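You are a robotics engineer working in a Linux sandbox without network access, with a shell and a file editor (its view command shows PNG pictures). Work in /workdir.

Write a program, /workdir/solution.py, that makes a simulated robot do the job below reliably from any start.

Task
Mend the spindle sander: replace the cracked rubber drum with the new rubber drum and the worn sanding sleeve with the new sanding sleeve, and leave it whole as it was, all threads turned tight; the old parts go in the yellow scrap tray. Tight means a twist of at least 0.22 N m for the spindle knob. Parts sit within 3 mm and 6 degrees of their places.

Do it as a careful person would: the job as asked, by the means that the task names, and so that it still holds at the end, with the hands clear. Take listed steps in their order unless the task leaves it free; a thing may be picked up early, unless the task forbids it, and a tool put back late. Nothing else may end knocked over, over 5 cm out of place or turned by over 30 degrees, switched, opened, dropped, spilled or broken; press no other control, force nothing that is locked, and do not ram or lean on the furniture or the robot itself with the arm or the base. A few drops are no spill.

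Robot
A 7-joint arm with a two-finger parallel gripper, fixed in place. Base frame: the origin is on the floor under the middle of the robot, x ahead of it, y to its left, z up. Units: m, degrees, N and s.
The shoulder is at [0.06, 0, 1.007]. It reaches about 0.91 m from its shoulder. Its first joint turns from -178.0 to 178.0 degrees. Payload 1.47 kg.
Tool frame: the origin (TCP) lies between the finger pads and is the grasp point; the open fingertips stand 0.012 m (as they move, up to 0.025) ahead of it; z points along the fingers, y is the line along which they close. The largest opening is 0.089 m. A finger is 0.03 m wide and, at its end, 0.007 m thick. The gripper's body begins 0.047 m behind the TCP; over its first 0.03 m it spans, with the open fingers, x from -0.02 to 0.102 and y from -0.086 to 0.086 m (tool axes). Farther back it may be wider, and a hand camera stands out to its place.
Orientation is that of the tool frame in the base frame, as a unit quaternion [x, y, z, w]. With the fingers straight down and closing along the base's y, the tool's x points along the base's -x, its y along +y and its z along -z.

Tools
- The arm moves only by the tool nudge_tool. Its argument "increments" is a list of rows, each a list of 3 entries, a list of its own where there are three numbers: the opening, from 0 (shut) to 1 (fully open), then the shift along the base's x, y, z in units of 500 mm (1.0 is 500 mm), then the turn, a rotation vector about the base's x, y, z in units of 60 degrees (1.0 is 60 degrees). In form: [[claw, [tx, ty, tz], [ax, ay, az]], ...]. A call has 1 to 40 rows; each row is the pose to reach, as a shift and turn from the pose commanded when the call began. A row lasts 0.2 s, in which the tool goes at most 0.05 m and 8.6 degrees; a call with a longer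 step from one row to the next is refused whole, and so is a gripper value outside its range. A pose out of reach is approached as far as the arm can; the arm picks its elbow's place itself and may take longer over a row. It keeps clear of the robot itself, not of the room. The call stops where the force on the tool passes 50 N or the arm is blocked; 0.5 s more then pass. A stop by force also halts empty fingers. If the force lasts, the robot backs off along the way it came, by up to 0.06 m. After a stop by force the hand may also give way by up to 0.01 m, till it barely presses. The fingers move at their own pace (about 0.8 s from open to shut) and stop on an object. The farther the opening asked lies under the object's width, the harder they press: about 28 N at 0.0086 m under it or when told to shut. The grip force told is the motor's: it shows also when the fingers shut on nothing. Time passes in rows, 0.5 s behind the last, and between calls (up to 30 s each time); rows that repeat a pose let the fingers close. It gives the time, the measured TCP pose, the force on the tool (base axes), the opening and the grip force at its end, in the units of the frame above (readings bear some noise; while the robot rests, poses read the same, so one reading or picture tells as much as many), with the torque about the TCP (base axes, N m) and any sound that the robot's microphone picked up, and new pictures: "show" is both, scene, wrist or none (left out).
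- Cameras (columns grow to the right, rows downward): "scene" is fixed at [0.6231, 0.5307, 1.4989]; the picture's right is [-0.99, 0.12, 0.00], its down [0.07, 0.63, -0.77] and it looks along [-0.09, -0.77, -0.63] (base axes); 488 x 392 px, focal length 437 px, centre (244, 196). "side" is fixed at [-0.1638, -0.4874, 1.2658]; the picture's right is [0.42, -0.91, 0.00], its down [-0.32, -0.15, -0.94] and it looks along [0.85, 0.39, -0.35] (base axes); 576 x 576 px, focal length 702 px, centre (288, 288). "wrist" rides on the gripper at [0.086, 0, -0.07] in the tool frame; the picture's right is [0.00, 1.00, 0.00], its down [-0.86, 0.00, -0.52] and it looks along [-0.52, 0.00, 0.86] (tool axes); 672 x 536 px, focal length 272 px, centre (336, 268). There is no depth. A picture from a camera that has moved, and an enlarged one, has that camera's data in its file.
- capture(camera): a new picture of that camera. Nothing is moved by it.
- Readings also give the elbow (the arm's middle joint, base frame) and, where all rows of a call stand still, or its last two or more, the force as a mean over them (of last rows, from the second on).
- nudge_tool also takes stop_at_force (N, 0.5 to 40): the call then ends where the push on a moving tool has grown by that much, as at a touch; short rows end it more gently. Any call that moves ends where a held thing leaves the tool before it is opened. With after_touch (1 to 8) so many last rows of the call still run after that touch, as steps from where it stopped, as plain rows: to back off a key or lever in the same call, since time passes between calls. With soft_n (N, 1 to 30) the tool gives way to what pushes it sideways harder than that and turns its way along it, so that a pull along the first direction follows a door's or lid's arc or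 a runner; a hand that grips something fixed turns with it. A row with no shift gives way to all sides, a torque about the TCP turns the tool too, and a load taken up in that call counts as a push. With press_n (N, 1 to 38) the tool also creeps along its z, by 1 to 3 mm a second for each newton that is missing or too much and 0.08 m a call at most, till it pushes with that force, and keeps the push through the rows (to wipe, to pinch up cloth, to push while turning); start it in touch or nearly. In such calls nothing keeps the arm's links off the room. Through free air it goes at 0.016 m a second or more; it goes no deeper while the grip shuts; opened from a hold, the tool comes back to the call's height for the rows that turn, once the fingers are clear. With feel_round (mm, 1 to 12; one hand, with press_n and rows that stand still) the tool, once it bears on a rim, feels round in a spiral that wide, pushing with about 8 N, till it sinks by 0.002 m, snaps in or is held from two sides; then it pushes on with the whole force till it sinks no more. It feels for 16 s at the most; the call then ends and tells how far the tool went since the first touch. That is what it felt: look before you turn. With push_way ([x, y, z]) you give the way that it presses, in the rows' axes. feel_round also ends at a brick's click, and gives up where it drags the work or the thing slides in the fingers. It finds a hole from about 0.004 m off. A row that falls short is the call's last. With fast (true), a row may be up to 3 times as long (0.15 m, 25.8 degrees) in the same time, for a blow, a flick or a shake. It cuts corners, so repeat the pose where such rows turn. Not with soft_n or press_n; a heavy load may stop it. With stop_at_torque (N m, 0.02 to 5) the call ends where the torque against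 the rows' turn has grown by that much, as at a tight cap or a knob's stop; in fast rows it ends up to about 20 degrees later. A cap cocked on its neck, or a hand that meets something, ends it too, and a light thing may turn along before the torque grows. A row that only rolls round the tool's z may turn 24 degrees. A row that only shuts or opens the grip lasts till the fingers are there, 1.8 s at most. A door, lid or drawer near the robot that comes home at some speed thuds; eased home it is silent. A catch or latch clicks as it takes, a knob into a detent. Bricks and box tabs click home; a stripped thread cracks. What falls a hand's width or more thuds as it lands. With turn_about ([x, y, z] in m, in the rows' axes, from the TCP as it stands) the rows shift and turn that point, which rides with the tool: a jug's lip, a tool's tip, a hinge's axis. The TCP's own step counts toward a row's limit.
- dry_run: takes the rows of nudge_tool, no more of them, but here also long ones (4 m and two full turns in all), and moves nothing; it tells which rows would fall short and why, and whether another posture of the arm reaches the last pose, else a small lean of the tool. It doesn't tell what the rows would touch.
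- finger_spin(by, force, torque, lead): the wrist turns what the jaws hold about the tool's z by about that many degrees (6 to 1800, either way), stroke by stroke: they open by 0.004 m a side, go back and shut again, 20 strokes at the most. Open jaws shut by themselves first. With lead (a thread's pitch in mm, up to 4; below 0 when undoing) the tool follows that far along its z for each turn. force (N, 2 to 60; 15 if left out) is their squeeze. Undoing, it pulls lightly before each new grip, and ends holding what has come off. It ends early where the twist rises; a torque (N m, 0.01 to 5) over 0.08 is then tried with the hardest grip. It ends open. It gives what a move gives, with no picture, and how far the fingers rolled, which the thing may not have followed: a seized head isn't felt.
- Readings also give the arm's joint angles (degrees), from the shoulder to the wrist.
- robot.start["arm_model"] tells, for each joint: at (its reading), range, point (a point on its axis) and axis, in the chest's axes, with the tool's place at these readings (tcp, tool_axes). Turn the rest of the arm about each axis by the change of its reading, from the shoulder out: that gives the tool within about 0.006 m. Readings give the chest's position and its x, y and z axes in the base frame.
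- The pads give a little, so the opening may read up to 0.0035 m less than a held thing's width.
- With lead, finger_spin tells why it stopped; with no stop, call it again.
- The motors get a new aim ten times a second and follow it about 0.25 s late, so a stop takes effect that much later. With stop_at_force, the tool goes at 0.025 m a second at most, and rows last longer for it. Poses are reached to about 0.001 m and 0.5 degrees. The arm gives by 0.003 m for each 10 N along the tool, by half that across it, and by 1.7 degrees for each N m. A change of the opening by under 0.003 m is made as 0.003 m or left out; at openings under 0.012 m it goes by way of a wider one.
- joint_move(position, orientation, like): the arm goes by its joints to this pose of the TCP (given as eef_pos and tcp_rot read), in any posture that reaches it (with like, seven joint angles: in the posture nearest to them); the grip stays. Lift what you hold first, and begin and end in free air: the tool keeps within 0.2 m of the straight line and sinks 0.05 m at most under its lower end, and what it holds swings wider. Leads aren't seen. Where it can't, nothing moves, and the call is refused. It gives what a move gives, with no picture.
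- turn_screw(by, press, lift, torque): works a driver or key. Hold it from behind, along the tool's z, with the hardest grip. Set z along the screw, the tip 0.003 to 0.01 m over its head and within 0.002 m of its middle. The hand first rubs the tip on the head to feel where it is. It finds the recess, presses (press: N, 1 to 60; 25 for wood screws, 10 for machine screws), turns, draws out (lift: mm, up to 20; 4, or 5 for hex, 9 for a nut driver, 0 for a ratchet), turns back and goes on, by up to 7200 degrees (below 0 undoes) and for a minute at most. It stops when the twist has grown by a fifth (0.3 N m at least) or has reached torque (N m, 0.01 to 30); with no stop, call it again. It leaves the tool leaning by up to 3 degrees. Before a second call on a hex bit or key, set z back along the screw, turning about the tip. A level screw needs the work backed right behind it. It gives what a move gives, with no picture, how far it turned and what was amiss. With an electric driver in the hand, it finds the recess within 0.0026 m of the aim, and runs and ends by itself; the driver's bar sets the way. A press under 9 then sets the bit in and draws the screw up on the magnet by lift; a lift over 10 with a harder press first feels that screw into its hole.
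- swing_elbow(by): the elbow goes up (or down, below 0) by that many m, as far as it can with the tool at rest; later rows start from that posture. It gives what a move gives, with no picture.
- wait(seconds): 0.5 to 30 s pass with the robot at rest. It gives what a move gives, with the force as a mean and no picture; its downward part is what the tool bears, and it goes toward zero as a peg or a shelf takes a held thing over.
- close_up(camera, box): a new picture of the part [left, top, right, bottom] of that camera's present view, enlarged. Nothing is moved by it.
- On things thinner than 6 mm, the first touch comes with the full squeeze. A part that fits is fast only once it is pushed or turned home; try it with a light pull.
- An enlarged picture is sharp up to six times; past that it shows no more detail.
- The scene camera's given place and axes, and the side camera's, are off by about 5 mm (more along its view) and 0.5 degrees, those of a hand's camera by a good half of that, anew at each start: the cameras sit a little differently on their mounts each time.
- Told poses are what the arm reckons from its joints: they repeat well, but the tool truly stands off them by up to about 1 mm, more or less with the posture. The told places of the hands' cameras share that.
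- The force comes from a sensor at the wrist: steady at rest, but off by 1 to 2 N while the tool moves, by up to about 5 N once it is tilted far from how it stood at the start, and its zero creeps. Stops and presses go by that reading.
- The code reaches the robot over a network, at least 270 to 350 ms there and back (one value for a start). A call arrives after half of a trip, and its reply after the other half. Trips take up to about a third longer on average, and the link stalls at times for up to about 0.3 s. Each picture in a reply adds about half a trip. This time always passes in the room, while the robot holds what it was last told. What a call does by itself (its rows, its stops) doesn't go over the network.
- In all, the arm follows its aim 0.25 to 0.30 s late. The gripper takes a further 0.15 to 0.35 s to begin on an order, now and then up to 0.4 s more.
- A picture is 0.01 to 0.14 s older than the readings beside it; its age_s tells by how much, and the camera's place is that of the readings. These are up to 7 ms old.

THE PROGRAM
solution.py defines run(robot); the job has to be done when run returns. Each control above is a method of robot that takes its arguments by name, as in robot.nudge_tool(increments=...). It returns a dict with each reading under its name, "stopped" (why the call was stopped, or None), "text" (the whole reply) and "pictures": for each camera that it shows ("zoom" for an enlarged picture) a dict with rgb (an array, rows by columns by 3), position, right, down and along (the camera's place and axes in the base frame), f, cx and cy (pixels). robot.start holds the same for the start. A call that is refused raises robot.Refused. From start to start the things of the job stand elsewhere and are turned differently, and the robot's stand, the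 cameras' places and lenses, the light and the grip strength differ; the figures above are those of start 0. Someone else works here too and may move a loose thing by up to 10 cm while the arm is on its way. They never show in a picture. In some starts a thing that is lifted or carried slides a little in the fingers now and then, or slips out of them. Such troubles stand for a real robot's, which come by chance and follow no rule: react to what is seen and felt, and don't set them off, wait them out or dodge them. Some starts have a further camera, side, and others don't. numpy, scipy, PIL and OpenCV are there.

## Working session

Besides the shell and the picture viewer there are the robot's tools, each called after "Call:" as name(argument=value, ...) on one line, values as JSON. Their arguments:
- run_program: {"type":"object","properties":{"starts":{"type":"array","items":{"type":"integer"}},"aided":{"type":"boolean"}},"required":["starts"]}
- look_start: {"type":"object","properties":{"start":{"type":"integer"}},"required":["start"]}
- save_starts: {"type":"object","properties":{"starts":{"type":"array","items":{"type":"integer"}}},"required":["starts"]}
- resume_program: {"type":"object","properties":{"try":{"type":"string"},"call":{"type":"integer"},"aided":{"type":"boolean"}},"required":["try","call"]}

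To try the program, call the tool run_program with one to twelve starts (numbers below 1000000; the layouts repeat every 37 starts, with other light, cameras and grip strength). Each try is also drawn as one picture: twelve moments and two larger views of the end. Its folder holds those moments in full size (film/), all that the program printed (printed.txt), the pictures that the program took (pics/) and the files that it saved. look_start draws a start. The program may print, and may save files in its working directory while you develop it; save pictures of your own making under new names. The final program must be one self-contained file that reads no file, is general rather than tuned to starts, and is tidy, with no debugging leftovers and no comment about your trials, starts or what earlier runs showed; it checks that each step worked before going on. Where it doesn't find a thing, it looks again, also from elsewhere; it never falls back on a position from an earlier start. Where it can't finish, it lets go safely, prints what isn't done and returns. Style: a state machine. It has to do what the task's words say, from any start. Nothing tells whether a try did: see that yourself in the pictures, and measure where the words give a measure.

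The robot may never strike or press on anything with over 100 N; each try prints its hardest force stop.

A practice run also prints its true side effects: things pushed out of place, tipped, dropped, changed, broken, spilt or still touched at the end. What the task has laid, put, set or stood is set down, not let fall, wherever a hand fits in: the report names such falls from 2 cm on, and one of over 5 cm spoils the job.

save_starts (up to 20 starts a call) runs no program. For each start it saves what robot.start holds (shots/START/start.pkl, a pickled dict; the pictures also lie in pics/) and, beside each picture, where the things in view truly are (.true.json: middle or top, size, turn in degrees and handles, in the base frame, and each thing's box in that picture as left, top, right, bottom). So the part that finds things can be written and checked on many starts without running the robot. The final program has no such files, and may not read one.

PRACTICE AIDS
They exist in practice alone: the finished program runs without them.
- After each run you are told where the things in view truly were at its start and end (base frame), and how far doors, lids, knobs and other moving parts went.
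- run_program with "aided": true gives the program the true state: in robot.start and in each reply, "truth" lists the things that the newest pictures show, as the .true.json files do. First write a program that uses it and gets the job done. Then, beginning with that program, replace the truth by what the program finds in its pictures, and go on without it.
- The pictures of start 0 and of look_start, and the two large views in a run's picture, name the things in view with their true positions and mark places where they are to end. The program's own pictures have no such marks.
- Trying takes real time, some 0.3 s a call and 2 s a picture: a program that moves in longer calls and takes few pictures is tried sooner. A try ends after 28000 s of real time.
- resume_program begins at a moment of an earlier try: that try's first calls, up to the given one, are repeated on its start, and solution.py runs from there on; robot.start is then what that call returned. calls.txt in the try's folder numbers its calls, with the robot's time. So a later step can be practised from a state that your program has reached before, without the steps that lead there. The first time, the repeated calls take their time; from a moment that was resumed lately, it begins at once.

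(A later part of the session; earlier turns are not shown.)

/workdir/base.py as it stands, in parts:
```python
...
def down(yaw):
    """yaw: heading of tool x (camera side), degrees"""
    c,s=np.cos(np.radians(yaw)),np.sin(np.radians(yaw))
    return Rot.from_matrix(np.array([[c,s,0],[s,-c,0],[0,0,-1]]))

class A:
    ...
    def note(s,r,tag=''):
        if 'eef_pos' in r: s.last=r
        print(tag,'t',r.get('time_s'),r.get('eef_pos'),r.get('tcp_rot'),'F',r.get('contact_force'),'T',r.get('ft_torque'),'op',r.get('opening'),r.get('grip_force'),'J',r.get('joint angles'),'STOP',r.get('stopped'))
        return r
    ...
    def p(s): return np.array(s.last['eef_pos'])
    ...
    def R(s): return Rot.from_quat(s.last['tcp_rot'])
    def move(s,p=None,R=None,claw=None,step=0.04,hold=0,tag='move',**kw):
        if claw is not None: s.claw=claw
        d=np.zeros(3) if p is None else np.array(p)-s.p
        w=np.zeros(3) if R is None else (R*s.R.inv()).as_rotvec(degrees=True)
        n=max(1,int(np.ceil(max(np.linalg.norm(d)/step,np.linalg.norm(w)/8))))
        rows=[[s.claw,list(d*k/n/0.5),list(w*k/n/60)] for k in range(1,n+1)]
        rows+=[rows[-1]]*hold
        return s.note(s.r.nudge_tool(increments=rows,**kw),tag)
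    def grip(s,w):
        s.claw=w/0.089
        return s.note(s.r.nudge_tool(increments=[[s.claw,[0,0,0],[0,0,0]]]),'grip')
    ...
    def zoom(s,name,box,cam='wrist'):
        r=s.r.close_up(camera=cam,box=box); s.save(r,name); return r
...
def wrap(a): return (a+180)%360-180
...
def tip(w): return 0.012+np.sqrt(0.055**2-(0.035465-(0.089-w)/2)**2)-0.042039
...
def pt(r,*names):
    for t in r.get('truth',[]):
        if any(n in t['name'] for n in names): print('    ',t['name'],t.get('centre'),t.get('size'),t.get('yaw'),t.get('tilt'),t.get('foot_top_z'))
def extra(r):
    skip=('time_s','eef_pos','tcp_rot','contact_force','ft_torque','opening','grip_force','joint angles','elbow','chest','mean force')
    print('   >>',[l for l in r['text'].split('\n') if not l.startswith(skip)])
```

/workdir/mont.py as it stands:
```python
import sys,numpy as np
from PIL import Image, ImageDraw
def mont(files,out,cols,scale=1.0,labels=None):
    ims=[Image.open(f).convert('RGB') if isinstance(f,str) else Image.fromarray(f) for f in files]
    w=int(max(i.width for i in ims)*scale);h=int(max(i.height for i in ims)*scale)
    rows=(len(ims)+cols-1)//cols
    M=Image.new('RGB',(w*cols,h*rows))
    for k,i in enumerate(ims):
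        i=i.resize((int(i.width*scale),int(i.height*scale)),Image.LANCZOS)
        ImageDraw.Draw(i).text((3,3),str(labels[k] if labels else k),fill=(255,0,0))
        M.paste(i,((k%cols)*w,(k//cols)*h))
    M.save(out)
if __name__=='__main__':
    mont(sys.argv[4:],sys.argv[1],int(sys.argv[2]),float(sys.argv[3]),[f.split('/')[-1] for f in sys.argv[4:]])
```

Call:
resume_program(try="runs/005_start0", call=15, aided=true)

```text
start 0: the program ran to its end; ended at 226 s after 6 calls; force stops 0; side effects: ss knob is still touched; picture: runs/006_start0/film.png
truly, at the start (base frame, m): new rubber drum middle [0.431, -0.288, 0.77], turned -67.0 degrees; new sanding sleeve middle [0.488, -0.411, 0.77], turned -141.0 degrees; top flange middle [0.59, -0.223, 0.892], turned -135.0 degrees; spindle spacer middle [0.59, -0.223, 0.906], turned -135.0 degrees; spindle knob middle [0.59, -0.223, 0.925], turned -135.0 degrees; worn sanding sleeve middle [0.59, -0.223, 0.857], turned -135.0 degrees; yellow scrap tray top [0.708, -0.027, 0.744], turned -129.0 degrees
truly, at the end (base frame, m): new rubber drum middle [0.431, -0.288, 0.77], turned -67.0 degrees; new sanding sleeve middle [0.488, -0.411, 0.77], turned -141.0 degrees; top flange middle [0.59, -0.223, 0.892], turned -135.0 degrees; spindle spacer middle [0.59, -0.223, 0.906], turned -135.0 degrees; spindle knob middle [0.591, -0.223, 0.968], turned 126.0 degrees; worn sanding sleeve middle [0.59, -0.223, 0.857], turned -135.0 degrees; yellow scrap tray top [0.708, -0.027, 0.744], turned -129.0 degrees; sander leaflet middle [0.778, -0.3, 0.873], turned -132.0 degrees; scrap tray middle [0.708, -0.027, 0.755], turned -129.0 degrees
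 t 203.1 [0.5905, -0.2232, 0.9527] [0.862, 0.507, -0.008, -0.007] F [0.0, 0.2, -0.2] T [-0.02, 0.02, -0.01] op 0.056 0.0 J [-25.2, 21.9, 3.0, 90.5, -1.5, 68.8, -82.8] STOP None
 t 222.2 [0.5898, -0.2229, 0.9586] [0.332, 0.943, -0.002, -0.007] F [-0.2, 0.2, -0.3] T [-0.03, 0.0, -0.02] op 0.0367 27.3 J [-33.8, 21.7, 13.5, 90.5, -5.6, 69.1, -160.4] STOP it has come off its thread and is still held
   >> ['fingers rolled: -260.0', 'strokes: 2', 'stopped: it has come off its thread and is still held']
     spindle knob [0.59, -0.223, 0.937] [0.038, 0.038, 0.022] 126.0 2 [0.925, 0.949]
move t 225.0 [0.5904, -0.2224, 0.9896] [0.332, 0.943, -0.002, -0.005] F [-0.4, 0.1, -0.4] T [-0.01, -0.04, -0.02] op 0.0367 27.6 J [-33.7, 20.9, 13.6, 86.5, -5.3, 73.8, -160.6] STOP None
     spindle knob [0.591, -0.223, 0.968] [0.038, 0.038, 0.022] 126.0 2 [0.956, 0.98]
```

```bash
cd /workdir; python3 mont.py v/a.png 3 0.9 $(ls runs/006_start0/pics/*.png | grep -v 000_ | tail -3)
```

```text
(no output)
```

View /workdir/v/a.png

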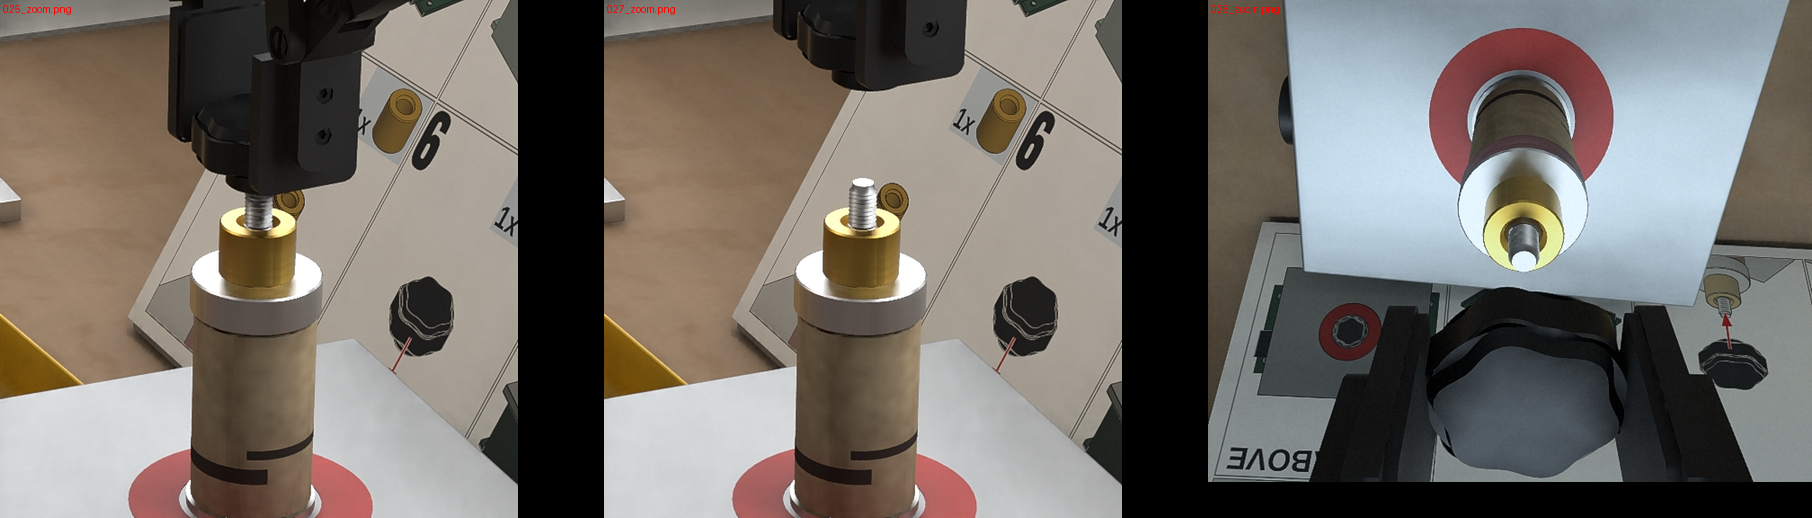

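```bash
cd /workdir; cat base.py > solution.py; cat >> solution.py <<'E'
def run(robot):
    a=A(robot)
    a.note(robot.wait(seconds=0.5))
    a.claw=0.02/0.089
    k=np.array([0.59,-0.223])
    h=np.degrees(np.arctan2(k[1],k[0]-0.06))
    u=np.array([np.cos(np.radians(-135)),np.sin(np.radians(-135))]); v=np.array([-u[1],u[0]])
    def P(xy,z): return [xy[0],xy[1],z]
    def go(xy,z,yaw,**kw):
        a.move(P(xy,z),down(yaw),**kw)
    def put(xy,zt,yaw,w,name):
        go(xy,0.99,yaw); go(xy,zt+0.01,yaw); go(xy,zt+0.008,yaw)
        r=a.move(P(xy,zt-0.01),step=0.002,stop_at_force=3,tag='touch'); extra(r)
        a.note(robot.wait(seconds=0.5))
        a.grip(w+0.016)
        a.move(a.p+[0,0,0.03],step=0.015)
        r=a.zoom('p_'+name,[206,140,466,350]); pt(r,name)
        go(a.p,0.99,yaw)
    def take(xy,ztip,w,yaw,name,sq=0.02):
        go(xy,0.99,yaw,claw=(w+0.02)/0.089); go(xy,0.99,yaw)
        r=a.zoom('t_'+name,[206,140,466,350]); pt(r,name)
        go(xy,ztip+tip(w),yaw,step=0.02); go(xy,ztip+tip(w),yaw)
        a.grip(max(w-sq,0))
        r=a.zoom('g_'+name,[206,140,466,350]); pt(r,name)
        for i in range(3):
            a.move(a.p+[0,0,(0.99-a.p[2])/(3-i)],step=0.01)
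        r=a.zoom('h_'+name,[206,140,466,350]); pt(r,name,'drum')
    Y=-135
    put(k+0.06*u-0.05*v,0.823+0.0336,Y,0.038,'knob')
    take(k,0.901,0.021,Y,'spacer')
    put(k+0.06*u+0.05*v,0.823+0.028,Y,0.021,'spacer')
    take(k,0.889,0.037,Y,'flange')
    put(k+0.06*u,0.823+0.026,Y,0.037,'flange')
    take(k,0.866,0.036,Y,'worn',sq=0.003)
    r=a.zoom(f'z4',[296,270,396,390],'side'); pt(r,'drum')
E
```

```text
(no output)
```

Call:
resume_program(try="runs/006_start0", call=21, aided=true)

```text
start 0: the program crashed; ended at 233 s after 5 calls; force stops 0; side effects: ss knob is still touched; picture: runs/007_start0/film.png
truly, at the start (base frame, m): new rubber drum middle [0.431, -0.288, 0.77], turned -67.0 degrees; new sanding sleeve middle [0.488, -0.411, 0.77], turned -141.0 degrees; top flange middle [0.59, -0.223, 0.892], turned -135.0 degrees; spindle spacer middle [0.59, -0.223, 0.906], turned -135.0 degrees; spindle knob middle [0.59, -0.223, 0.925], turned -135.0 degrees; worn sanding sleeve middle [0.59, -0.223, 0.857], turned -135.0 degrees; yellow scrap tray top [0.708, -0.027, 0.744], turned -129.0 degrees
truly, at the end (base frame, m): new rubber drum middle [0.431, -0.288, 0.77], turned -67.0 degrees; new sanding sleeve middle [0.488, -0.411, 0.77], turned -141.0 degrees; top flange middle [0.59, -0.223, 0.892], turned -135.0 degrees; spindle spacer middle [0.59, -0.223, 0.906], turned -135.0 degrees; spindle knob middle [0.541, -0.228, 0.966], turned 179.0 degrees; worn sanding sleeve middle [0.59, -0.223, 0.857], turned -135.0 degrees; yellow scrap tray top [0.708, -0.027, 0.744], turned -129.0 degrees; sander leaflet middle [0.778, -0.3, 0.873], turned -132.0 degrees; scrap tray middle [0.708, -0.027, 0.755], turned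 -129.0 degrees
 t 227.4 [0.5903, -0.2223, 0.9893] [0.332, 0.943, -0.002, -0.006] F [-0.2, 0.0, -0.5] T [0.01, -0.01, -0.01] op 0.0367 27.9 J [-33.7, 21.0, 13.6, 86.5, -5.3, 73.8, -160.6] STOP None
move t 230.3 [0.5408, -0.2284, 0.9895] [-0.124, 0.992, 0.0, -0.001] F [-0.2, 0.1, -0.3] T [0.01, -0.01, -0.01] op 0.0367 27.6 J [-73.5, 91.2, 126.5, 92.7, -89.4, 126.5, -175.3] STOP None
move t 231.4 [0.5409, -0.2279, 0.9891] [-0.125, 0.992, 0.0, -0.001] F [-0.1, 0.1, -0.2] T [-0.01, 0.0, -0.02] op 0.0367 27.6 J [-73.4, 91.2, 126.4, 92.8, -89.4, 126.5, -175.3] STOP None
move t 232.5 [0.5409, -0.2279, 0.9891] [-0.125, 0.992, 0.0, -0.001] F [-0.2, 0.2, -0.3] T [-0.02, 0.0, -0.01] op 0.0367 27.3 J [-73.4, 91.2, 126.4, 92.7, -89.4, 126.5, -175.3] STOP None
Traceback (most recent call last):
  File "solution.py", line 81, in run
    put(k+0.06*u-0.05*v,0.823+0.0336,Y,0.038,'knob')
    ~~~^^^^^^^^^^^^^^^^^^^^^^^^^^^^^^^^^^^^^^^^^^^^^
  File "solution.py", line 65, in put
    r=a.move(P(xy,zt-0.01),step=0.002,stop_at_force=3,tag='touch'); extra(r)
  File "solution.py", line 27, in move
    return s.note(s.r.nudge_tool(increments=rows,**kw),tag)
                  ~~~~~~~~~~~~~~^^^^^^^^^^^^^^^^^^^^^^
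Refused: the rows must be a list of 1 to 40 entries
```

```bash
cd /workdir; python3 - <<'E'
s=open('base.py').read()
s+='''
def head(p): return np.degrees(np.arctan2(p[1],p[0]-0.06))
def yaw_of(R):
    x=R.as_matrix()[:,0]; return np.degrees(np.arctan2(x[1],x[0]))
def goyaw(a,p,yaw,claw=None,step=0.04,**kw):
    if claw is not None: a.claw=claw
    p=np.array(p); y0=yaw_of(a.R); j7=a.last['joint angles'][6]
    c0=j7+wrap(head(a.p)-y0-j7); c1=wrap(head(p)-yaw)
    dy=wrap(head(p)-head(a.p))-(c1-c0)
    d=p-a.p
    n=max(1,int(np.ceil(max(np.linalg.norm(d)/step,abs(dy)/8))))
    R0=a.R; fix=(down(y0)*R0.inv()).as_rotvec()
    rows=[]
    for k in range(1,n+1):
        w=(Rot.from_rotvec([0,0,np.radians(dy*k/n)])*Rot.from_rotvec(fix*k/n)).as_rotvec(degrees=True)
        rows.append([a.claw,list(d*k/n/0.5),list(w/60)])
    return a.note(a.r.nudge_tool(increments=rows,**kw),'go')
'''
open('base.py','w').write(s)
t=open('solution.py').read()
t=t[t.index('def run'):].replace("a.move(P(xy,z),down(yaw),**kw)","goyaw(a,P(xy,z),yaw,**kw)")
open('solution.py','w').write(s+t)
E
```

```text
(no output)
```

Call:
resume_program(try="runs/006_start0", call=21, aided=true)

```text
start 0: the program ran to its end; ended at 314 s after 62 calls; force stops 0; side effects: ss sleeve old is still touched; picture: runs/008_start0/film.png
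truly, at the start (base frame, m): new rubber drum middle [0.431, -0.288, 0.77], turned -67.0 degrees; new sanding sleeve middle [0.488, -0.411, 0.77], turned -141.0 degrees; top flange middle [0.59, -0.223, 0.892], turned -135.0 degrees; spindle spacer middle [0.59, -0.223, 0.906], turned -135.0 degrees; spindle knob middle [0.59, -0.223, 0.925], turned -135.0 degrees; worn sanding sleeve middle [0.59, -0.223, 0.857], turned -135.0 degrees; yellow scrap tray top [0.708, -0.027, 0.744], turned -129.0 degrees
truly, at the end (base frame, m): new rubber drum middle [0.431, -0.288, 0.77], turned -67.0 degrees; new sanding sleeve middle [0.488, -0.411, 0.77], turned -141.0 degrees; top flange middle [0.549, -0.265, 0.829], turned -135.0 degrees; spindle spacer middle [0.584, -0.302, 0.832], turned -135.0 degrees; spindle knob middle [0.506, -0.224, 0.835], turned -150.0 degrees; cracked rubber drum middle [0.59, -0.223, 0.857], turned -136.0 degrees; worn sanding sleeve middle [0.59, -0.223, 0.956], turned -135.0 degrees; yellow scrap tray top [0.708, -0.027, 0.744], turned -129.0 degrees; sander leaflet middle [0.778, -0.3, 0.873], turned -132.0 degrees; scrap tray middle [0.708, -0.027, 0.755], turned -129.0 degrees
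 [0.5477, -0.2652, 0.8801] [-0.38, 0.925, 0.001, -0.003] F [-0.4, 0.0, -0.1] T [0.02, -0.04, -0.03] op 0.0528 0.0 J [-13.1, 22.3, -17.4, 103.6, 7.7, 55.7, 101.7] STOP None
     top flange [0.549, -0.265, 0.829] [0.036, 0.038, 0.011] -135.0 0 [0.824, 0.835]
go t 299.9 [0.548, -0.2648, 0.99] [-0.384, 0.923, 0.001, 0.0] F [-0.4, 0.2, -0.3] T [-0.02, -0.04, -0.02] op 0.0528 0.1 J [-12.5, 16.5, -18.6, 93.1, 5.5, 71.4, 102.6] STOP None
go t 301.7 [0.5899, -0.2228, 0.9896] [-0.384, 0.923, 0.001, 0.0] F [-0.2, -0.1, -0.2] T [0.02, -0.01, -0.02] op 0.056 0.1 J [-9.3, 20.7, -16.6, 87.3, 6.1, 73.0, 108.1] STOP None
go t 302.8 [0.5898, -0.2227, 0.9896] [-0.38, 0.925, -0.003, -0.003] F [-0.3, -0.3, -0.2] T [0.05, -0.02, -0.02] op 0.056 0.0 J [-9.0, 20.5, -16.8, 87.5, 5.6, 72.8, 108.9] STOP None
     worn sanding sleeve [0.59, -0.223, 0.857] [0.036, 0.036, 0.059] -135.0 0 [0.827, 0.886]
go t 305.2 [0.5905, -0.2238, 0.8907] [-0.384, 0.924, -0.001, 0.003] F [-0.2, -0.2, 0.3] T [0.03, -0.03, -0.02] op 0.056 0.1 J [-9.3, 24.8, -16.1, 98.0, 8.1, 58.0, 106.7] STOP None
go t 306.2 [0.5903, -0.2228, 0.8905] [-0.384, 0.923, 0.001, 0.0] F [-0.3, 0.1, -0.1] T [0.0, -0.02, -0.02] op 0.056 0.1 J [-9.1, 25.0, -16.1, 97.6, 7.9, 58.6, 106.9] STOP None
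grip t 307.7 [0.5902, -0.2229, 0.8905] [-0.384, 0.923, 0.001, 0.0] F [-0.1, 0.2, -0.1] T [-0.01, -0.01, -0.02] op 0.0353 5.7 J [-9.1, 25.0, -16.1, 97.6, 7.9, 58.6, 106.9] STOP None
     worn sanding sleeve [0.59, -0.223, 0.857] [0.036, 0.036, 0.059] -135.0 0 [0.827, 0.886]
move t 309.9 [0.5893, -0.2227, 0.9233] [-0.384, 0.923, 0.001, 0.0] F [-0.3, 0.2, -0.2] T [-0.03, -0.03, -0.02] op 0.0353 6.1 J [-8.9, 22.9, -16.6, 95.1, 7.2, 63.1, 107.4] STOP None
move t 311.6 [0.5897, -0.223, 0.9566] [-0.384, 0.923, 0.001, 0.0] F [-0.4, 0.1, -0.5] T [0.0, -0.04, -0.02] op 0.0353 5.4 J [-8.8, 21.5, -16.9, 91.5, 6.6, 68.0, 107.7] STOP None
move t 313.3 [0.5897, -0.2226, 0.9903] [-0.384, 0.923, 0.001, 0.0] F [-0.4, 0.0, -0.2] T [0.01, -0.05, -0.03] op 0.0353 5.9 J [-8.8, 20.6, -17.2, 87.3, 6.3, 73.1, 108.1] STOP None
     new rubber drum [0.431, -0.288, 0.77] [0.032, 0.032, 0.06] -67.0 0 [0.74, 0.8]
     cracked rubber drum [0.59, -0.223, 0.857] [0.032, 0.032, 0.06] -136.0 0 [0.827, 0.887]
     worn sanding sleeve [0.59, -0.223, 0.956] [0.036, 0.036, 0.059] -135.0 0 [0.926, 0.986]
     new rubber drum [0.431, -0.288, 0.77] [0.032, 0.032, 0.06] -67.0 0 [0.74, 0.8]
     cracked rubber drum [0.59, -0.223, 0.857] [0.032, 0.032, 0.06] -136.0 0 [0.827, 0.887]
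```

```bash
cd /workdir; grep -E "touch|>>|^ t|grip|^     " runs/008_start0/printed.txt | sed 's/J \[[^]]*\]//' | cut -c1-190 | head -30; python3 mont.py v/a.png 4 0.7 $(ls runs/008_start0/pics/*.png | grep -v 000_ | tail -13 | sed -n '1,2p;4,13p')
```

```text
 t 227.4 [0.5904, -0.2224, 0.9891] [0.332, 0.943, -0.002, -0.006] F [-0.1, 0.2, -0.2] T [-0.02, 0.01, -0.01] op 0.0367 27.6  STOP None
touch t 240.2 [0.512, -0.2305, 0.8561] [-0.384, 0.923, 0.001, 0.0] F [-0.4, 0.2, 0.5] T [-0.01, -0.02, -0.01] op 0.0367 27.2  STOP stopped in row 7: the force on the tool changed by as much 
   >> ["joints allow a turn about the tool's z of: [100.0, -290.0]", "stopped in row 7: the force on the tool changed by as much as was asked; the commanded pose now lies on the row's line, 
 t 241.5 [0.512, -0.2305, 0.8561] [-0.384, 0.923, 0.001, 0.0] F [-0.6, 0.4, 0.3] T [-0.03, -0.05, -0.02] op 0.0367 28.0  STOP None
grip t 243.0 [0.512, -0.2305, 0.8561] [-0.384, 0.923, 0.001, 0.0] F [-0.3, -0.1, 0.0] T [0.03, -0.02, -0.02] op 0.0539 0.1  STOP None
     spindle knob [0.512, -0.231, 0.835] [0.038, 0.038, 0.022] -150.0 0 [0.824, 0.846]
     spindle spacer [0.59, -0.223, 0.906] [0.021, 0.022, 0.016] -135.0 0 [0.898, 0.914]
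grip t 255.5 [0.5903, -0.223, 0.9249] [-0.383, 0.924, -0.001, 0.0] F [-0.2, 0.0, 0.0] T [0.01, -0.01, -0.01] op 0.022 27.8  STOP None
     spindle spacer [0.591, -0.223, 0.906] [0.021, 0.022, 0.016] -135.0 0 [0.898, 0.914]
     new rubber drum [0.431, -0.288, 0.77] [0.032, 0.032, 0.06] -67.0 0 [0.74, 0.8]
     spindle spacer [0.59, -0.222, 0.971] [0.021, 0.022, 0.016] -135.0 0 [0.963, 0.979]
touch t 267.7 [0.5835, -0.3011, 0.8511] [-0.383, 0.924, 0.0, -0.001] F [-0.4, 0.3, 0.3] T [-0.01, 0.0, -0.02] op 0.022 27.9  STOP stopped in row 8: the force on the tool changed by as much a
   >> ["joints allow a turn about the tool's z of: [100.0, -310.0]", "stopped in row 8: the force on the tool changed by as much as was asked; the commanded pose now lies on the row's line, 
 t 269.0 [0.5827, -0.3008, 0.8513] [-0.383, 0.924, 0.0, -0.001] F [-0.1, -0.1, -0.4] T [0.04, -0.01, -0.01] op 0.022 27.8  STOP None
grip t 270.5 [0.5827, -0.3008, 0.8513] [-0.383, 0.924, 0.0, -0.001] F [-0.3, 0.3, -0.1] T [-0.04, -0.04, -0.01] op 0.0367 0.0  STOP None
     spindle spacer [0.583, -0.301, 0.832] [0.021, 0.022, 0.016] -135.0 0 [0.824, 0.84]
     top flange [0.59, -0.223, 0.892] [0.036, 0.038, 0.011] -135.0 0 [0.887, 0.898]
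grip t 282.1 [0.5895, -0.2233, 0.9125] [-0.382, 0.924, 0.0, 0.001] F [-0.3, 0.3, -0.1] T [-0.03, -0.06, -0.02] op 0.0381 27.6  STOP None
     top flange [0.59, -0.223, 0.893] [0.036, 0.038, 0.011] -135.0 0 [0.887, 0.898]
     new rubber drum [0.431, -0.288, 0.77] [0.032, 0.032, 0.06] -67.0 0 [0.74, 0.8]
     top flange [0.591, -0.223, 0.97] [0.036, 0.038, 0.011] -135.0 0 [0.965, 0.976]
     cracked rubber drum [0.59, -0.223, 0.857] [0.032, 0.032, 0.06] -135.0 0 [0.827, 0.887]
touch t 293.6 [0.5482, -0.2649, 0.8498] [-0.38, 0.925, 0.001, -0.003] F [-0.5, 0.1, 0.6] T [0.02, -0.01, -0.02] op 0.0381 27.9  STOP stopped in row 6: the force on the tool changed by as muc
   >> ["joints allow a turn about the tool's z of: [100.0, -320.0]", "stopped in row 6: the force on the tool changed by as much as was asked; the commanded pose now lies on the row's line, 
 t 295.0 [0.5483, -0.265, 0.8498] [-0.38, 0.925, 0.001, -0.003] F [-0.3, -0.2, 0.1] T [0.03, -0.01, -0.02] op 0.0381 27.9  STOP None
grip t 296.4 [0.5483, -0.265, 0.8498] [-0.38, 0.925, 0.001, -0.003] F [-0.2, -0.1, -0.3] T [0.03, -0.02, -0.02] op 0.0528 0.1  STOP None
     top flange [0.549, -0.265, 0.829] [0.036, 0.038, 0.011] -135.0 0 [0.824, 0.835]
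     worn sanding sleeve [0.59, -0.223, 0.857] [0.036, 0.036, 0.059] -135.0 0 [0.827, 0.886]
grip t 307.7 [0.5902, -0.2229, 0.8905] [-0.384, 0.923, 0.001, 0.0] F [-0.1, 0.2, -0.1] T [-0.01, -0.01, -0.02] op 0.0353 5.7  STOP None
     worn sanding sleeve [0.59, -0.223, 0.857] [0.036, 0.036, 0.059] -135.0 0 [0.827, 0.886]
```

View /workdir/v/a.png

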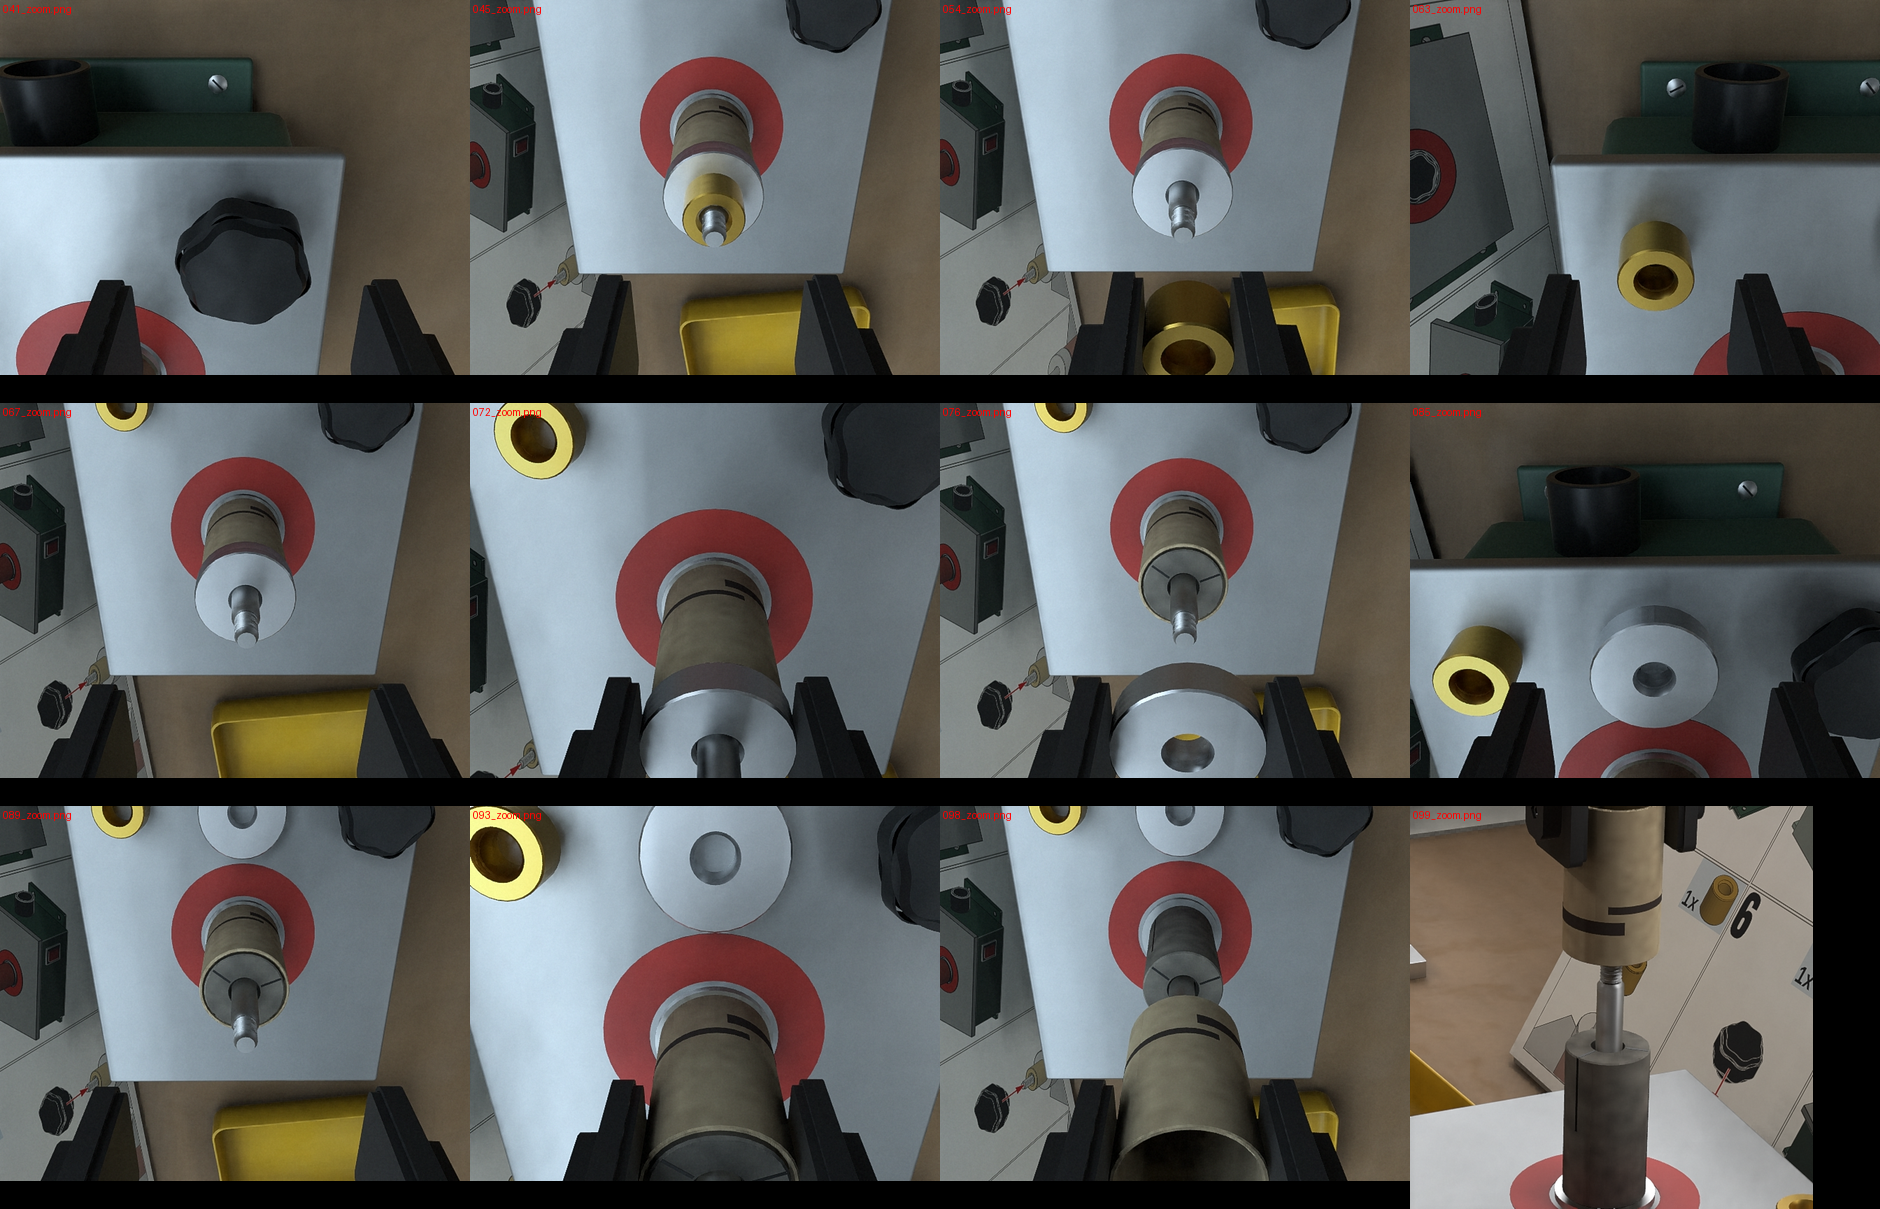

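```bash
cd /workdir; sed -i "s/,'J',r.get('joint angles'),'STOP',r.get('stopped'))/,'STOP',str(r.get('stopped'))[:60])/" base.py; cat base.py > solution.py; cat >> solution.py <<'E'
def run(robot):
    a=A(robot)
    a.note(robot.wait(seconds=0.5))
    a.claw=0.033/0.089
    k=np.array([0.59,-0.223])
    def P(xy,z): return [xy[0],xy[1],z]
    def go(xy,z,yaw,**kw):
        goyaw(a,P(xy,z),yaw,**kw)
    Y=-135
    go(k,1.01,Y)
    tr=np.array([0.708,-0.027]); u=np.array([np.cos(np.radians(-39)),np.sin(np.radians(-39))])
    for w in (0.031,0.029,0.026,0.0): a.grip(w)
    def put(xy,zt,yaw,w,name,top=1.01):
        go(xy,top,yaw); go(xy,zt+0.01,yaw); go(xy,zt+0.008,yaw)
        r=a.move(P(xy,zt-0.01),step=0.002,stop_at_force=3,tag='touch')
        a.grip(w+0.012)
        a.move(a.p+[0,0,0.04],step=0.015)
        r=a.zoom('p_'+name,[206,140,466,410]); pt(r,name)
        go(a.p,top,yaw)
    def take(xy,ztip,w,yaw,name,sq=0.02,top=1.01):
        go(xy,top,yaw,claw=(w+0.016)/0.089)
        go(xy,ztip+tip(w)+0.04,yaw);
        r=a.zoom('t_'+name,[206,140,466,410]); pt(r,name)
        go(xy,ztip+tip(w),yaw,step=0.02); go(xy,ztip+tip(w),yaw)
        a.grip(max(w-sq,0))
        a.move(P(xy,top),step=0.02)
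        r=a.zoom('h_'+name,[206,140,466,410]); pt(r,name)
    put(tr+0.035*u,0.744+0.0635,Y,0.036,'worn')
    take(k,0.866,0.032,Y,'cracked')
    put(tr-0.035*u,0.744+0.0635,Y,0.032,'cracked')
    take([0.431,-0.288],0.779,0.032,Y,'new rubber')
    go(k,1.0,Y)
    r=a.zoom('i_drum',[206,140,466,410]); pt(r,'new rubber')
    print('fine steps')
    for i in range(6):
        a.note(robot.nudge_tool(increments=[[a.claw,[0.0003/0.5,0,0],[0,0,0]]]))
    for i in range(6):
        a.note(robot.nudge_tool(increments=[[a.claw,[-0.0003/0.5,0,0],[0,0,0]]]))
    for i in range(4):
        a.note(robot.nudge_tool(increments=[[a.claw,[0,0,-0.0005/0.5],[0,0,0]]]))
    for i in range(3):
        a.note(robot.nudge_tool(increments=[[a.claw,[0,0,0],[0,0,0]]]))
E
```

```text
(no output)
```

Call:
resume_program(try="runs/008_start0", call=83, aided=true)

```text
start 0: the program ran to its end; ended at 399 s after 59 calls; force stops 0; side effects: ss drum is still touched; picture: runs/009_start0/film.png
truly, at the start (base frame, m): new rubber drum middle [0.431, -0.288, 0.77], turned -67.0 degrees; new sanding sleeve middle [0.488, -0.411, 0.77], turned -141.0 degrees; top flange middle [0.59, -0.223, 0.892], turned -135.0 degrees; spindle spacer middle [0.59, -0.223, 0.906], turned -135.0 degrees; spindle knob middle [0.59, -0.223, 0.925], turned -135.0 degrees; worn sanding sleeve middle [0.59, -0.223, 0.857], turned -135.0 degrees; yellow scrap tray top [0.708, -0.027, 0.744], turned -129.0 degrees
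truly, at the end (base frame, m): new rubber drum middle [0.59, -0.224, 0.964], turned -67.0 degrees; new sanding sleeve middle [0.488, -0.411, 0.77], turned -141.0 degrees; top flange middle [0.55, -0.264, 0.829], turned -130.0 degrees; spindle spacer middle [0.584, -0.302, 0.832], turned -135.0 degrees; spindle knob middle [0.505, -0.224, 0.835], turned -150.0 degrees; cracked rubber drum middle [0.681, -0.006, 0.774], turned -135.0 degrees; worn sanding sleeve middle [0.735, -0.049, 0.774], turned -130.0 degrees; yellow scrap tray top [0.708, -0.027, 0.744], turned -129.0 degrees; sander leaflet middle [0.778, -0.3, 0.873], turned -132.0 degrees; scrap tray middle [0.708, -0.027, 0.755], turned -129.0 degrees
2231, 0.9997] [-0.384, 0.924, 0.001, 0.001] F [-0.5, -0.2, -0.6] T [0.05, -0.06, -0.03] op 0.0283 27.3 STOP None
 t 380.5 [0.5909, -0.2229, 0.9995] [-0.384, 0.924, 0.001, 0.001] F [-0.3, 0.0, -0.5] T [0.02, -0.02, -0.04] op 0.0283 27.8 STOP None
 t 381.6 [0.5908, -0.2229, 0.9996] [-0.384, 0.924, 0.001, 0.001] F [-0.4, -0.1, -0.6] T [0.03, -0.05, -0.04] op 0.0283 28.0 STOP None
 t 382.7 [0.5908, -0.2229, 0.9995] [-0.384, 0.924, 0.001, 0.001] F [-0.6, -0.1, -0.7] T [0.03, -0.07, -0.03] op 0.0283 27.6 STOP None
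 t 383.8 [0.592, -0.2232, 1.0004] [-0.384, 0.924, 0.001, 0.001] F [-0.4, -0.1, -0.6] T [0.05, -0.04, -0.03] op 0.0283 27.6 STOP None
 t 384.9 [0.5918, -0.2231, 1.0] [-0.384, 0.924, 0.002, 0.0] F [-0.5, -0.1, -0.6] T [0.04, -0.05, -0.04] op 0.0283 27.5 STOP None
 t 386.1 [0.5919, -0.2232, 1.0001] [-0.384, 0.924, 0.001, 0.001] F [-0.4, 0.0, -0.8] T [0.01, -0.06, -0.03] op 0.0283 28.0 STOP None
 t 387.2 [0.5919, -0.2232, 1.0001] [-0.384, 0.924, 0.001, 0.001] F [-0.5, 0.1, -0.4] T [0.01, -0.06, -0.04] op 0.0283 27.7 STOP None
 t 388.2 [0.591, -0.223, 0.9998] [-0.384, 0.924, 0.001, 0.001] F [-0.6, 0.0, -0.4] T [0.02, -0.08, -0.03] op 0.0283 27.6 STOP None
 t 389.3 [0.5911, -0.2231, 0.9997] [-0.384, 0.924, 0.001, 0.001] F [-0.7, -0.1, -0.5] T [0.04, -0.1, -0.03] op 0.0283 27.6 STOP None
 t 390.4 [0.5911, -0.2231, 0.9997] [-0.384, 0.924, 0.001, 0.001] F [-0.8, 0.0, -0.7] T [0.03, -0.1, -0.03] op 0.0283 28.2 STOP None
 t 391.5 [0.5898, -0.2229, 0.9999] [-0.384, 0.924, 0.001, 0.001] F [-0.4, 0.0, -0.4] T [0.02, -0.04, -0.04] op 0.0283 27.7 STOP None
 t 392.6 [0.59, -0.223, 0.9999] [-0.384, 0.924, 0.001, 0.001] F [-0.6, -0.1, -0.6] T [0.04, -0.07, -0.03] op 0.0283 28.1 STOP None
 t 393.6 [0.5901, -0.2231, 0.9986] [-0.384, 0.924, 0.001, 0.001] F [-0.5, -0.3, -0.6] T [0.08, -0.06, -0.03] op 0.0283 28.6 STOP None
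 t 394.7 [0.5901, -0.2232, 0.9987] [-0.384, 0.924, 0.001, 0.001] F [-0.4, -0.1, -0.5] T [0.04, -0.05, -0.03] op 0.0283 27.5 STOP None
 t 395.8 [0.59, -0.2232, 0.9987] [-0.384, 0.924, 0.001, 0.001] F [-0.3, -0.2, -0.5] T [0.06, -0.03, -0.03] op 0.0283 27.7 STOP None
 t 396.9 [0.5899, -0.2231, 0.9975] [-0.384, 0.924, 0.001, 0.001] F [-0.4, -0.2, -0.4] T [0.05, -0.03, -0.03] op 0.0283 28.3 STOP None
 t 398.0 [0.59, -0.2231, 0.9975] [-0.384, 0.924, 0.001, 0.001] F [-0.2, 0.0, -0.2] T [0.02, -0.02, -0.03] op 0.0283 28.4 STOP None
 t 399.1 [0.5899, -0.2231, 0.9975] [-0.384, 0.924, 0.001, 0.001] F [-0.6, 0.0, -0.2] T [0.03, -0.07, -0.03] op 0.0283 28.1 STOP None
```

```bash
cd /workdir; grep -v "^go" runs/009_start0/printed.txt | cut -c1-170 | head -32
```

```text
 t 317.4 [0.5895, -0.2227, 0.9897] [-0.383, 0.924, 0.001, -0.001] F [-0.6, 0.1, 0.1] T [0.01, -0.08, -0.02] op 0.0353 6.1 STOP None
grip t 320.1 [0.59, -0.2232, 1.0102] [-0.383, 0.924, -0.001, 0.001] F [-0.3, -0.1, -0.2] T [0.02, -0.03, -0.02] op 0.0353 10.2 STOP None
grip t 321.7 [0.59, -0.2232, 1.0102] [-0.383, 0.924, -0.001, 0.001] F [-0.3, -0.1, -0.3] T [0.03, -0.03, -0.02] op 0.0347 15.8 STOP None
grip t 323.3 [0.59, -0.2232, 1.0102] [-0.383, 0.924, -0.001, 0.001] F [-0.5, 0.0, -0.1] T [0.01, -0.06, -0.02] op 0.0347 26.9 STOP None
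grip t 324.4 [0.59, -0.2232, 1.0102] [-0.383, 0.924, -0.001, 0.001] F [-0.4, 0.1, -0.4] T [0.0, -0.04, -0.02] op 0.0347 26.7 STOP None
touch t 333.1 [0.7347, -0.0492, 0.8058] [-0.381, 0.925, 0.0, -0.002] F [-0.5, -0.3, 0.3] T [0.03, -0.02, -0.03] op 0.0347 26.5 STOP stopped in row 8: the force on the too
grip t 334.6 [0.7347, -0.0492, 0.8058] [-0.381, 0.925, 0.001, -0.001] F [-0.3, -0.2, -0.2] T [0.05, -0.03, -0.02] op 0.0476 0.1 STOP None
move t 336.1 [0.7347, -0.0497, 0.845] [-0.381, 0.925, 0.0, -0.002] F [-0.4, 0.2, -0.1] T [-0.01, -0.05, -0.02] op 0.0476 0.1 STOP None
     worn sanding sleeve [0.735, -0.049, 0.774] [0.036, 0.036, 0.059] -130.0 0 [0.744, 0.803]
     cracked rubber drum [0.59, -0.222, 0.857] [0.032, 0.032, 0.06] -135.0 0 [0.827, 0.887]
grip t 347.1 [0.5905, -0.2223, 0.891] [-0.383, 0.924, 0.001, 0.001] F [-0.8, 0.1, 0.2] T [0.02, -0.08, -0.03] op 0.0315 28.0 STOP None
move t 349.2 [0.5894, -0.2235, 1.0097] [-0.383, 0.924, 0.001, 0.0] F [-0.4, 0.0, -1.0] T [0.01, -0.04, -0.03] op 0.0315 28.4 STOP None
     cracked rubber drum [0.59, -0.224, 0.976] [0.032, 0.032, 0.06] -135.0 0 [0.946, 1.006]
touch t 357.1 [0.6817, -0.0054, 0.8079] [-0.383, 0.924, 0.0, 0.001] F [-0.6, 0.4, 0.6] T [-0.03, -0.07, -0.03] op 0.0315 27.7 STOP stopped in row 7: the force on the tool
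grip t 358.8 [0.6817, -0.0054, 0.8079] [-0.383, 0.924, 0.0, 0.001] F [-0.5, 0.2, 0.0] T [-0.01, -0.05, -0.02] op 0.0437 0.1 STOP None
move t 360.3 [0.6806, -0.0054, 0.8477] [-0.383, 0.924, 0.0, 0.0] F [-0.6, 0.0, -0.2] T [0.02, -0.07, -0.03] op 0.0437 0.1 STOP None
     cracked rubber drum [0.681, -0.006, 0.774] [0.032, 0.032, 0.06] -135.0 0 [0.744, 0.804]
     new rubber drum [0.431, -0.288, 0.77] [0.032, 0.032, 0.06] -67.0 0 [0.74, 0.8]
grip t 372.3 [0.431, -0.2877, 0.8039] [-0.383, 0.924, 0.0, 0.004] F [-0.7, 0.1, 0.5] T [0.03, -0.06, -0.04] op 0.0283 27.6 STOP None
move t 375.4 [0.4308, -0.2872, 1.01] [-0.384, 0.924, 0.002, 0.0] F [-0.2, 0.2, -0.8] T [-0.01, -0.02, -0.03] op 0.0283 27.5 STOP None
     new rubber drum [0.43, -0.288, 0.976] [0.032, 0.032, 0.06] -67.0 0 [0.946, 1.006]
     new rubber drum [0.59, -0.224, 0.966] [0.032, 0.032, 0.06] -67.0 0 [0.936, 0.996]
fine steps
 t 379.5 [0.5902, -0.2231, 0.9997] [-0.384, 0.924, 0.001, 0.001] F [-0.5, -0.2, -0.6] T [0.05, -0.06, -0.03] op 0.0283 27.3 STOP None
 t 380.5 [0.5909, -0.2229, 0.9995] [-0.384, 0.924, 0.001, 0.001] F [-0.3, 0.0, -0.5] T [0.02, -0.02, -0.04] op 0.0283 27.8 STOP None
 t 381.6 [0.5908, -0.2229, 0.9996] [-0.384, 0.924, 0.001, 0.001] F [-0.4, -0.1, -0.6] T [0.03, -0.05, -0.04] op 0.0283 28.0 STOP None
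 t 382.7 [0.5908, -0.2229, 0.9995] [-0.384, 0.924, 0.001, 0.001] F [-0.6, -0.1, -0.7] T [0.03, -0.07, -0.03] op 0.0283 27.6 STOP None
 t 383.8 [0.592, -0.2232, 1.0004] [-0.384, 0.924, 0.001, 0.001] F [-0.4, -0.1, -0.6] T [0.05, -0.04, -0.03] op 0.0283 27.6 STOP None
 t 384.9 [0.5918, -0.2231, 1.0] [-0.384, 0.924, 0.002, 0.0] F [-0.5, -0.1, -0.6] T [0.04, -0.05, -0.04] op 0.0283 27.5 STOP None
 t 386.1 [0.5919, -0.2232, 1.0001] [-0.384, 0.924, 0.001, 0.001] F [-0.4, 0.0, -0.8] T [0.01, -0.06, -0.03] op 0.0283 28.0 STOP None
 t 387.2 [0.5919, -0.2232, 1.0001] [-0.384, 0.924, 0.001, 0.001] F [-0.5, 0.1, -0.4] T [0.01, -0.06, -0.04] op 0.0283 27.7 STOP None
 t 388.2 [0.591, -0.223, 0.9998] [-0.384, 0.924, 0.001, 0.001] F [-0.6, 0.0, -0.4] T [0.02, -0.08, -0.03] op 0.0283 27.6 STOP None
```

```bash
cd /workdir; cat base.py > solution.py; cat >> solution.py <<'E'
def run(robot):
    a=A(robot)
    a.note(robot.wait(seconds=0.5))
    a.claw=0.012/0.089
    a.move(a.p+[0,0,0.04])
    rng=np.random.default_rng(0)
    cmd=np.zeros(3); cw=np.zeros(3)
    p0=a.p; R0=a.R
    for name,step,n,kw in [('1mm',.001,6,{}),('2mm',.002,3,{}),('4mm',.004,2,{}),('8mm',.008,1,{}),('20mm',.02,1,{}),('4mmF',.004,2,dict(stop_at_force=5)),('2mmF',.002,4,dict(stop_at_force=5))]:
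        E=[];W=[]
        for i in range(8):
            d=np.array([*rng.normal(0,0.0004,2),step*n*(1 if i%2==0 else -1)])
            w=np.zeros(3)
            r=robot.nudge_tool(increments=[[a.claw,list(d*k/n/0.5),[0,0,0]] for k in range(1,n+1)],**kw)
            cmd+=d
            E.append((np.array(r['eef_pos'])-p0-cmd)*1000); W.append((Rot.from_quat(r['tcp_rot'])*R0.inv()).as_rotvec(degrees=True))
        print(name,'mean',np.mean(E,0).round(2),'sd',np.std(E,0).round(2),'rot',np.mean(W,0).round(2),np.std(W,0).round(2), 'z up/down',np.mean(E[::2],0).round(2),np.mean(E[1::2],0).round(2))
    r=robot.nudge_tool(increments=[[a.claw,[0,0,0.001],[0,0,0]]]*3); print(r['text']); print(r.keys())
E
grep -m1 "commanded pose now" runs/008_start0/printed.txt | cut -c1-900;  grep ">>" runs/008_start0/printed.txt | head -1
```

```text
touch t 240.2 [0.512, -0.2305, 0.8561] [-0.384, 0.923, 0.001, 0.0] F [-0.4, 0.2, 0.5] T [-0.01, -0.02, -0.01] op 0.0367 27.2 J [-14.4, 15.3, -13.3, 117.3, 4.8, 47.9, 104.3] STOP stopped in row 7: the force on the tool changed by as much as was asked; the commanded pose now lies on the row's line, as far along as the tool got
   >> ["joints allow a turn about the tool's z of: [100.0, -290.0]", "stopped in row 7: the force on the tool changed by as much as was asked; the commanded pose now lies on the row's line, as far along as the tool got"]
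```

Call:
resume_program(try="runs/009_start0", call=142, aided=true)

```text
start 0: the program ran to its end; ended at 484 s after 59 calls; force stops 0; side effects: ss drum is still touched; picture: runs/010_start0/film.png
truly, at the start (base frame, m): new rubber drum middle [0.431, -0.288, 0.77], turned -67.0 degrees; new sanding sleeve middle [0.488, -0.411, 0.77], turned -141.0 degrees; top flange middle [0.59, -0.223, 0.892], turned -135.0 degrees; spindle spacer middle [0.59, -0.223, 0.906], turned -135.0 degrees; spindle knob middle [0.59, -0.223, 0.925], turned -135.0 degrees; worn sanding sleeve middle [0.59, -0.223, 0.857], turned -135.0 degrees; yellow scrap tray top [0.708, -0.027, 0.744], turned -129.0 degrees
truly, at the end (base frame, m): new rubber drum middle [0.589, -0.221, 1.004], turned -67.0 degrees; new sanding sleeve middle [0.488, -0.411, 0.77], turned -141.0 degrees; top flange middle [0.55, -0.264, 0.829], turned -130.0 degrees; spindle spacer middle [0.584, -0.302, 0.832], turned -135.0 degrees; spindle knob middle [0.505, -0.224, 0.835], turned -150.0 degrees; cracked rubber drum middle [0.681, -0.005, 0.774], turned -135.0 degrees; worn sanding sleeve middle [0.735, -0.049, 0.774], turned -135.0 degrees; yellow scrap tray top [0.708, -0.027, 0.744], turned -129.0 degrees; sander leaflet middle [0.778, -0.3, 0.873], turned -132.0 degrees; scrap tray middle [0.708, -0.027, 0.755], turned -129.0 degrees
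 t 400.6 [0.5897, -0.2234, 0.9995] [-0.383, 0.924, 0.001, 0.001] F [-0.3, 0.1, -0.8] T [0.01, -0.04, -0.03] op 0.0283 28.1 STOP None
move t 401.8 [0.5901, -0.2234, 1.0384] [-0.383, 0.924, 0.001, 0.0] F [-0.2, -0.2, -0.7] T [0.05, -0.02, -0.04] op 0.0283 27.6 STOP None
1mm mean [ 0.16 -0.19  0.61] sd [0.35 0.22 0.37] rot [ 0.04 -0.11 -0.  ] [0. 0. 0.] z up/down [ 0.09 -0.16  0.67] [ 0.24 -0.22  0.55]
2mm mean [ 0.06 -0.3   0.46] sd [0.31 0.17 0.31] rot [ 0.03 -0.08 -0.  ] [0.02 0.05 0.  ] z up/down [ 0.15 -0.36  0.52] [-0.02 -0.23  0.4 ]
4mm mean [-0.12 -0.49  0.47] sd [0.13 0.35 0.24] rot [ 0.04 -0.09 -0.  ] [0.01 0.04 0.  ] z up/down [-0.13 -0.45  0.47] [-0.11 -0.53  0.47]
8mm mean [-0.18 -0.6   0.49] sd [0.32 0.31 0.51] rot [ 0.06 -0.04 -0.03] [0.04 0.07 0.05] z up/down [-0.3  -0.44  0.15] [-0.06 -0.75  0.82]
20mm mean [-0.21 -0.3   0.29] sd [0.32 0.24 0.63] rot [ 0.09 -0.06 -0.05] [0.03 0.11 0.05] z up/down [-0.27 -0.44 -0.22] [-0.15 -0.16  0.8 ]
4mmF mean [-0.34 -0.56  0.65] sd [0.17 0.29 0.32] rot [ 0.04 -0.11 -0.04] [0.02 0.05 0.05] z up/down [-0.42 -0.67  0.42] [-0.26 -0.45  0.87]
2mmF mean [-0.34 -0.6   0.4 ] sd [0.25 0.29 0.21] rot [ 0.04 -0.11 -0.11] [0. 0. 0.] z up/down [-0.56 -0.55  0.4 ] [-0.11 -0.65  0.4 ]
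time_s: 484.0
eef_pos: [0.5888, -0.2203, 1.0389]
tcp_rot: [-0.382, 0.924, 0.001, 0.001]
contact_force: [-0.4, 0.1, -0.5]
mean force: [-0.34, -0.07, -0.39]
ft_torque: [0.02, -0.04, -0.02]
opening: 0.0283
grip_force: 27.7
joint angles: [-13.1, 19.7, -12.3, 80.2, 4.3, 80.6, 109.7]
elbow: [0.201, -0.044, 1.2661]
joints allow a turn about the tool's z of: [70.0, -290.0]
chest position: [-0.0001, -0.0001, 1.0069]
chest axes: [[1.0, 0.0, 0.0], [0.0, 1.0, 0.0], [0.0, 0.0, 1.0]]
dict_keys(['stopped', 'text', 'time_s', 'eef_pos', 'tcp_rot', 'contact_force', 'mean force', 'ft_torque', 'opening', 'grip_force', 'joint angles', 'elbow', "joints allow a turn about the tool's z of", 'chest position', 'chest axes', 'truth', 'pictures'])
```

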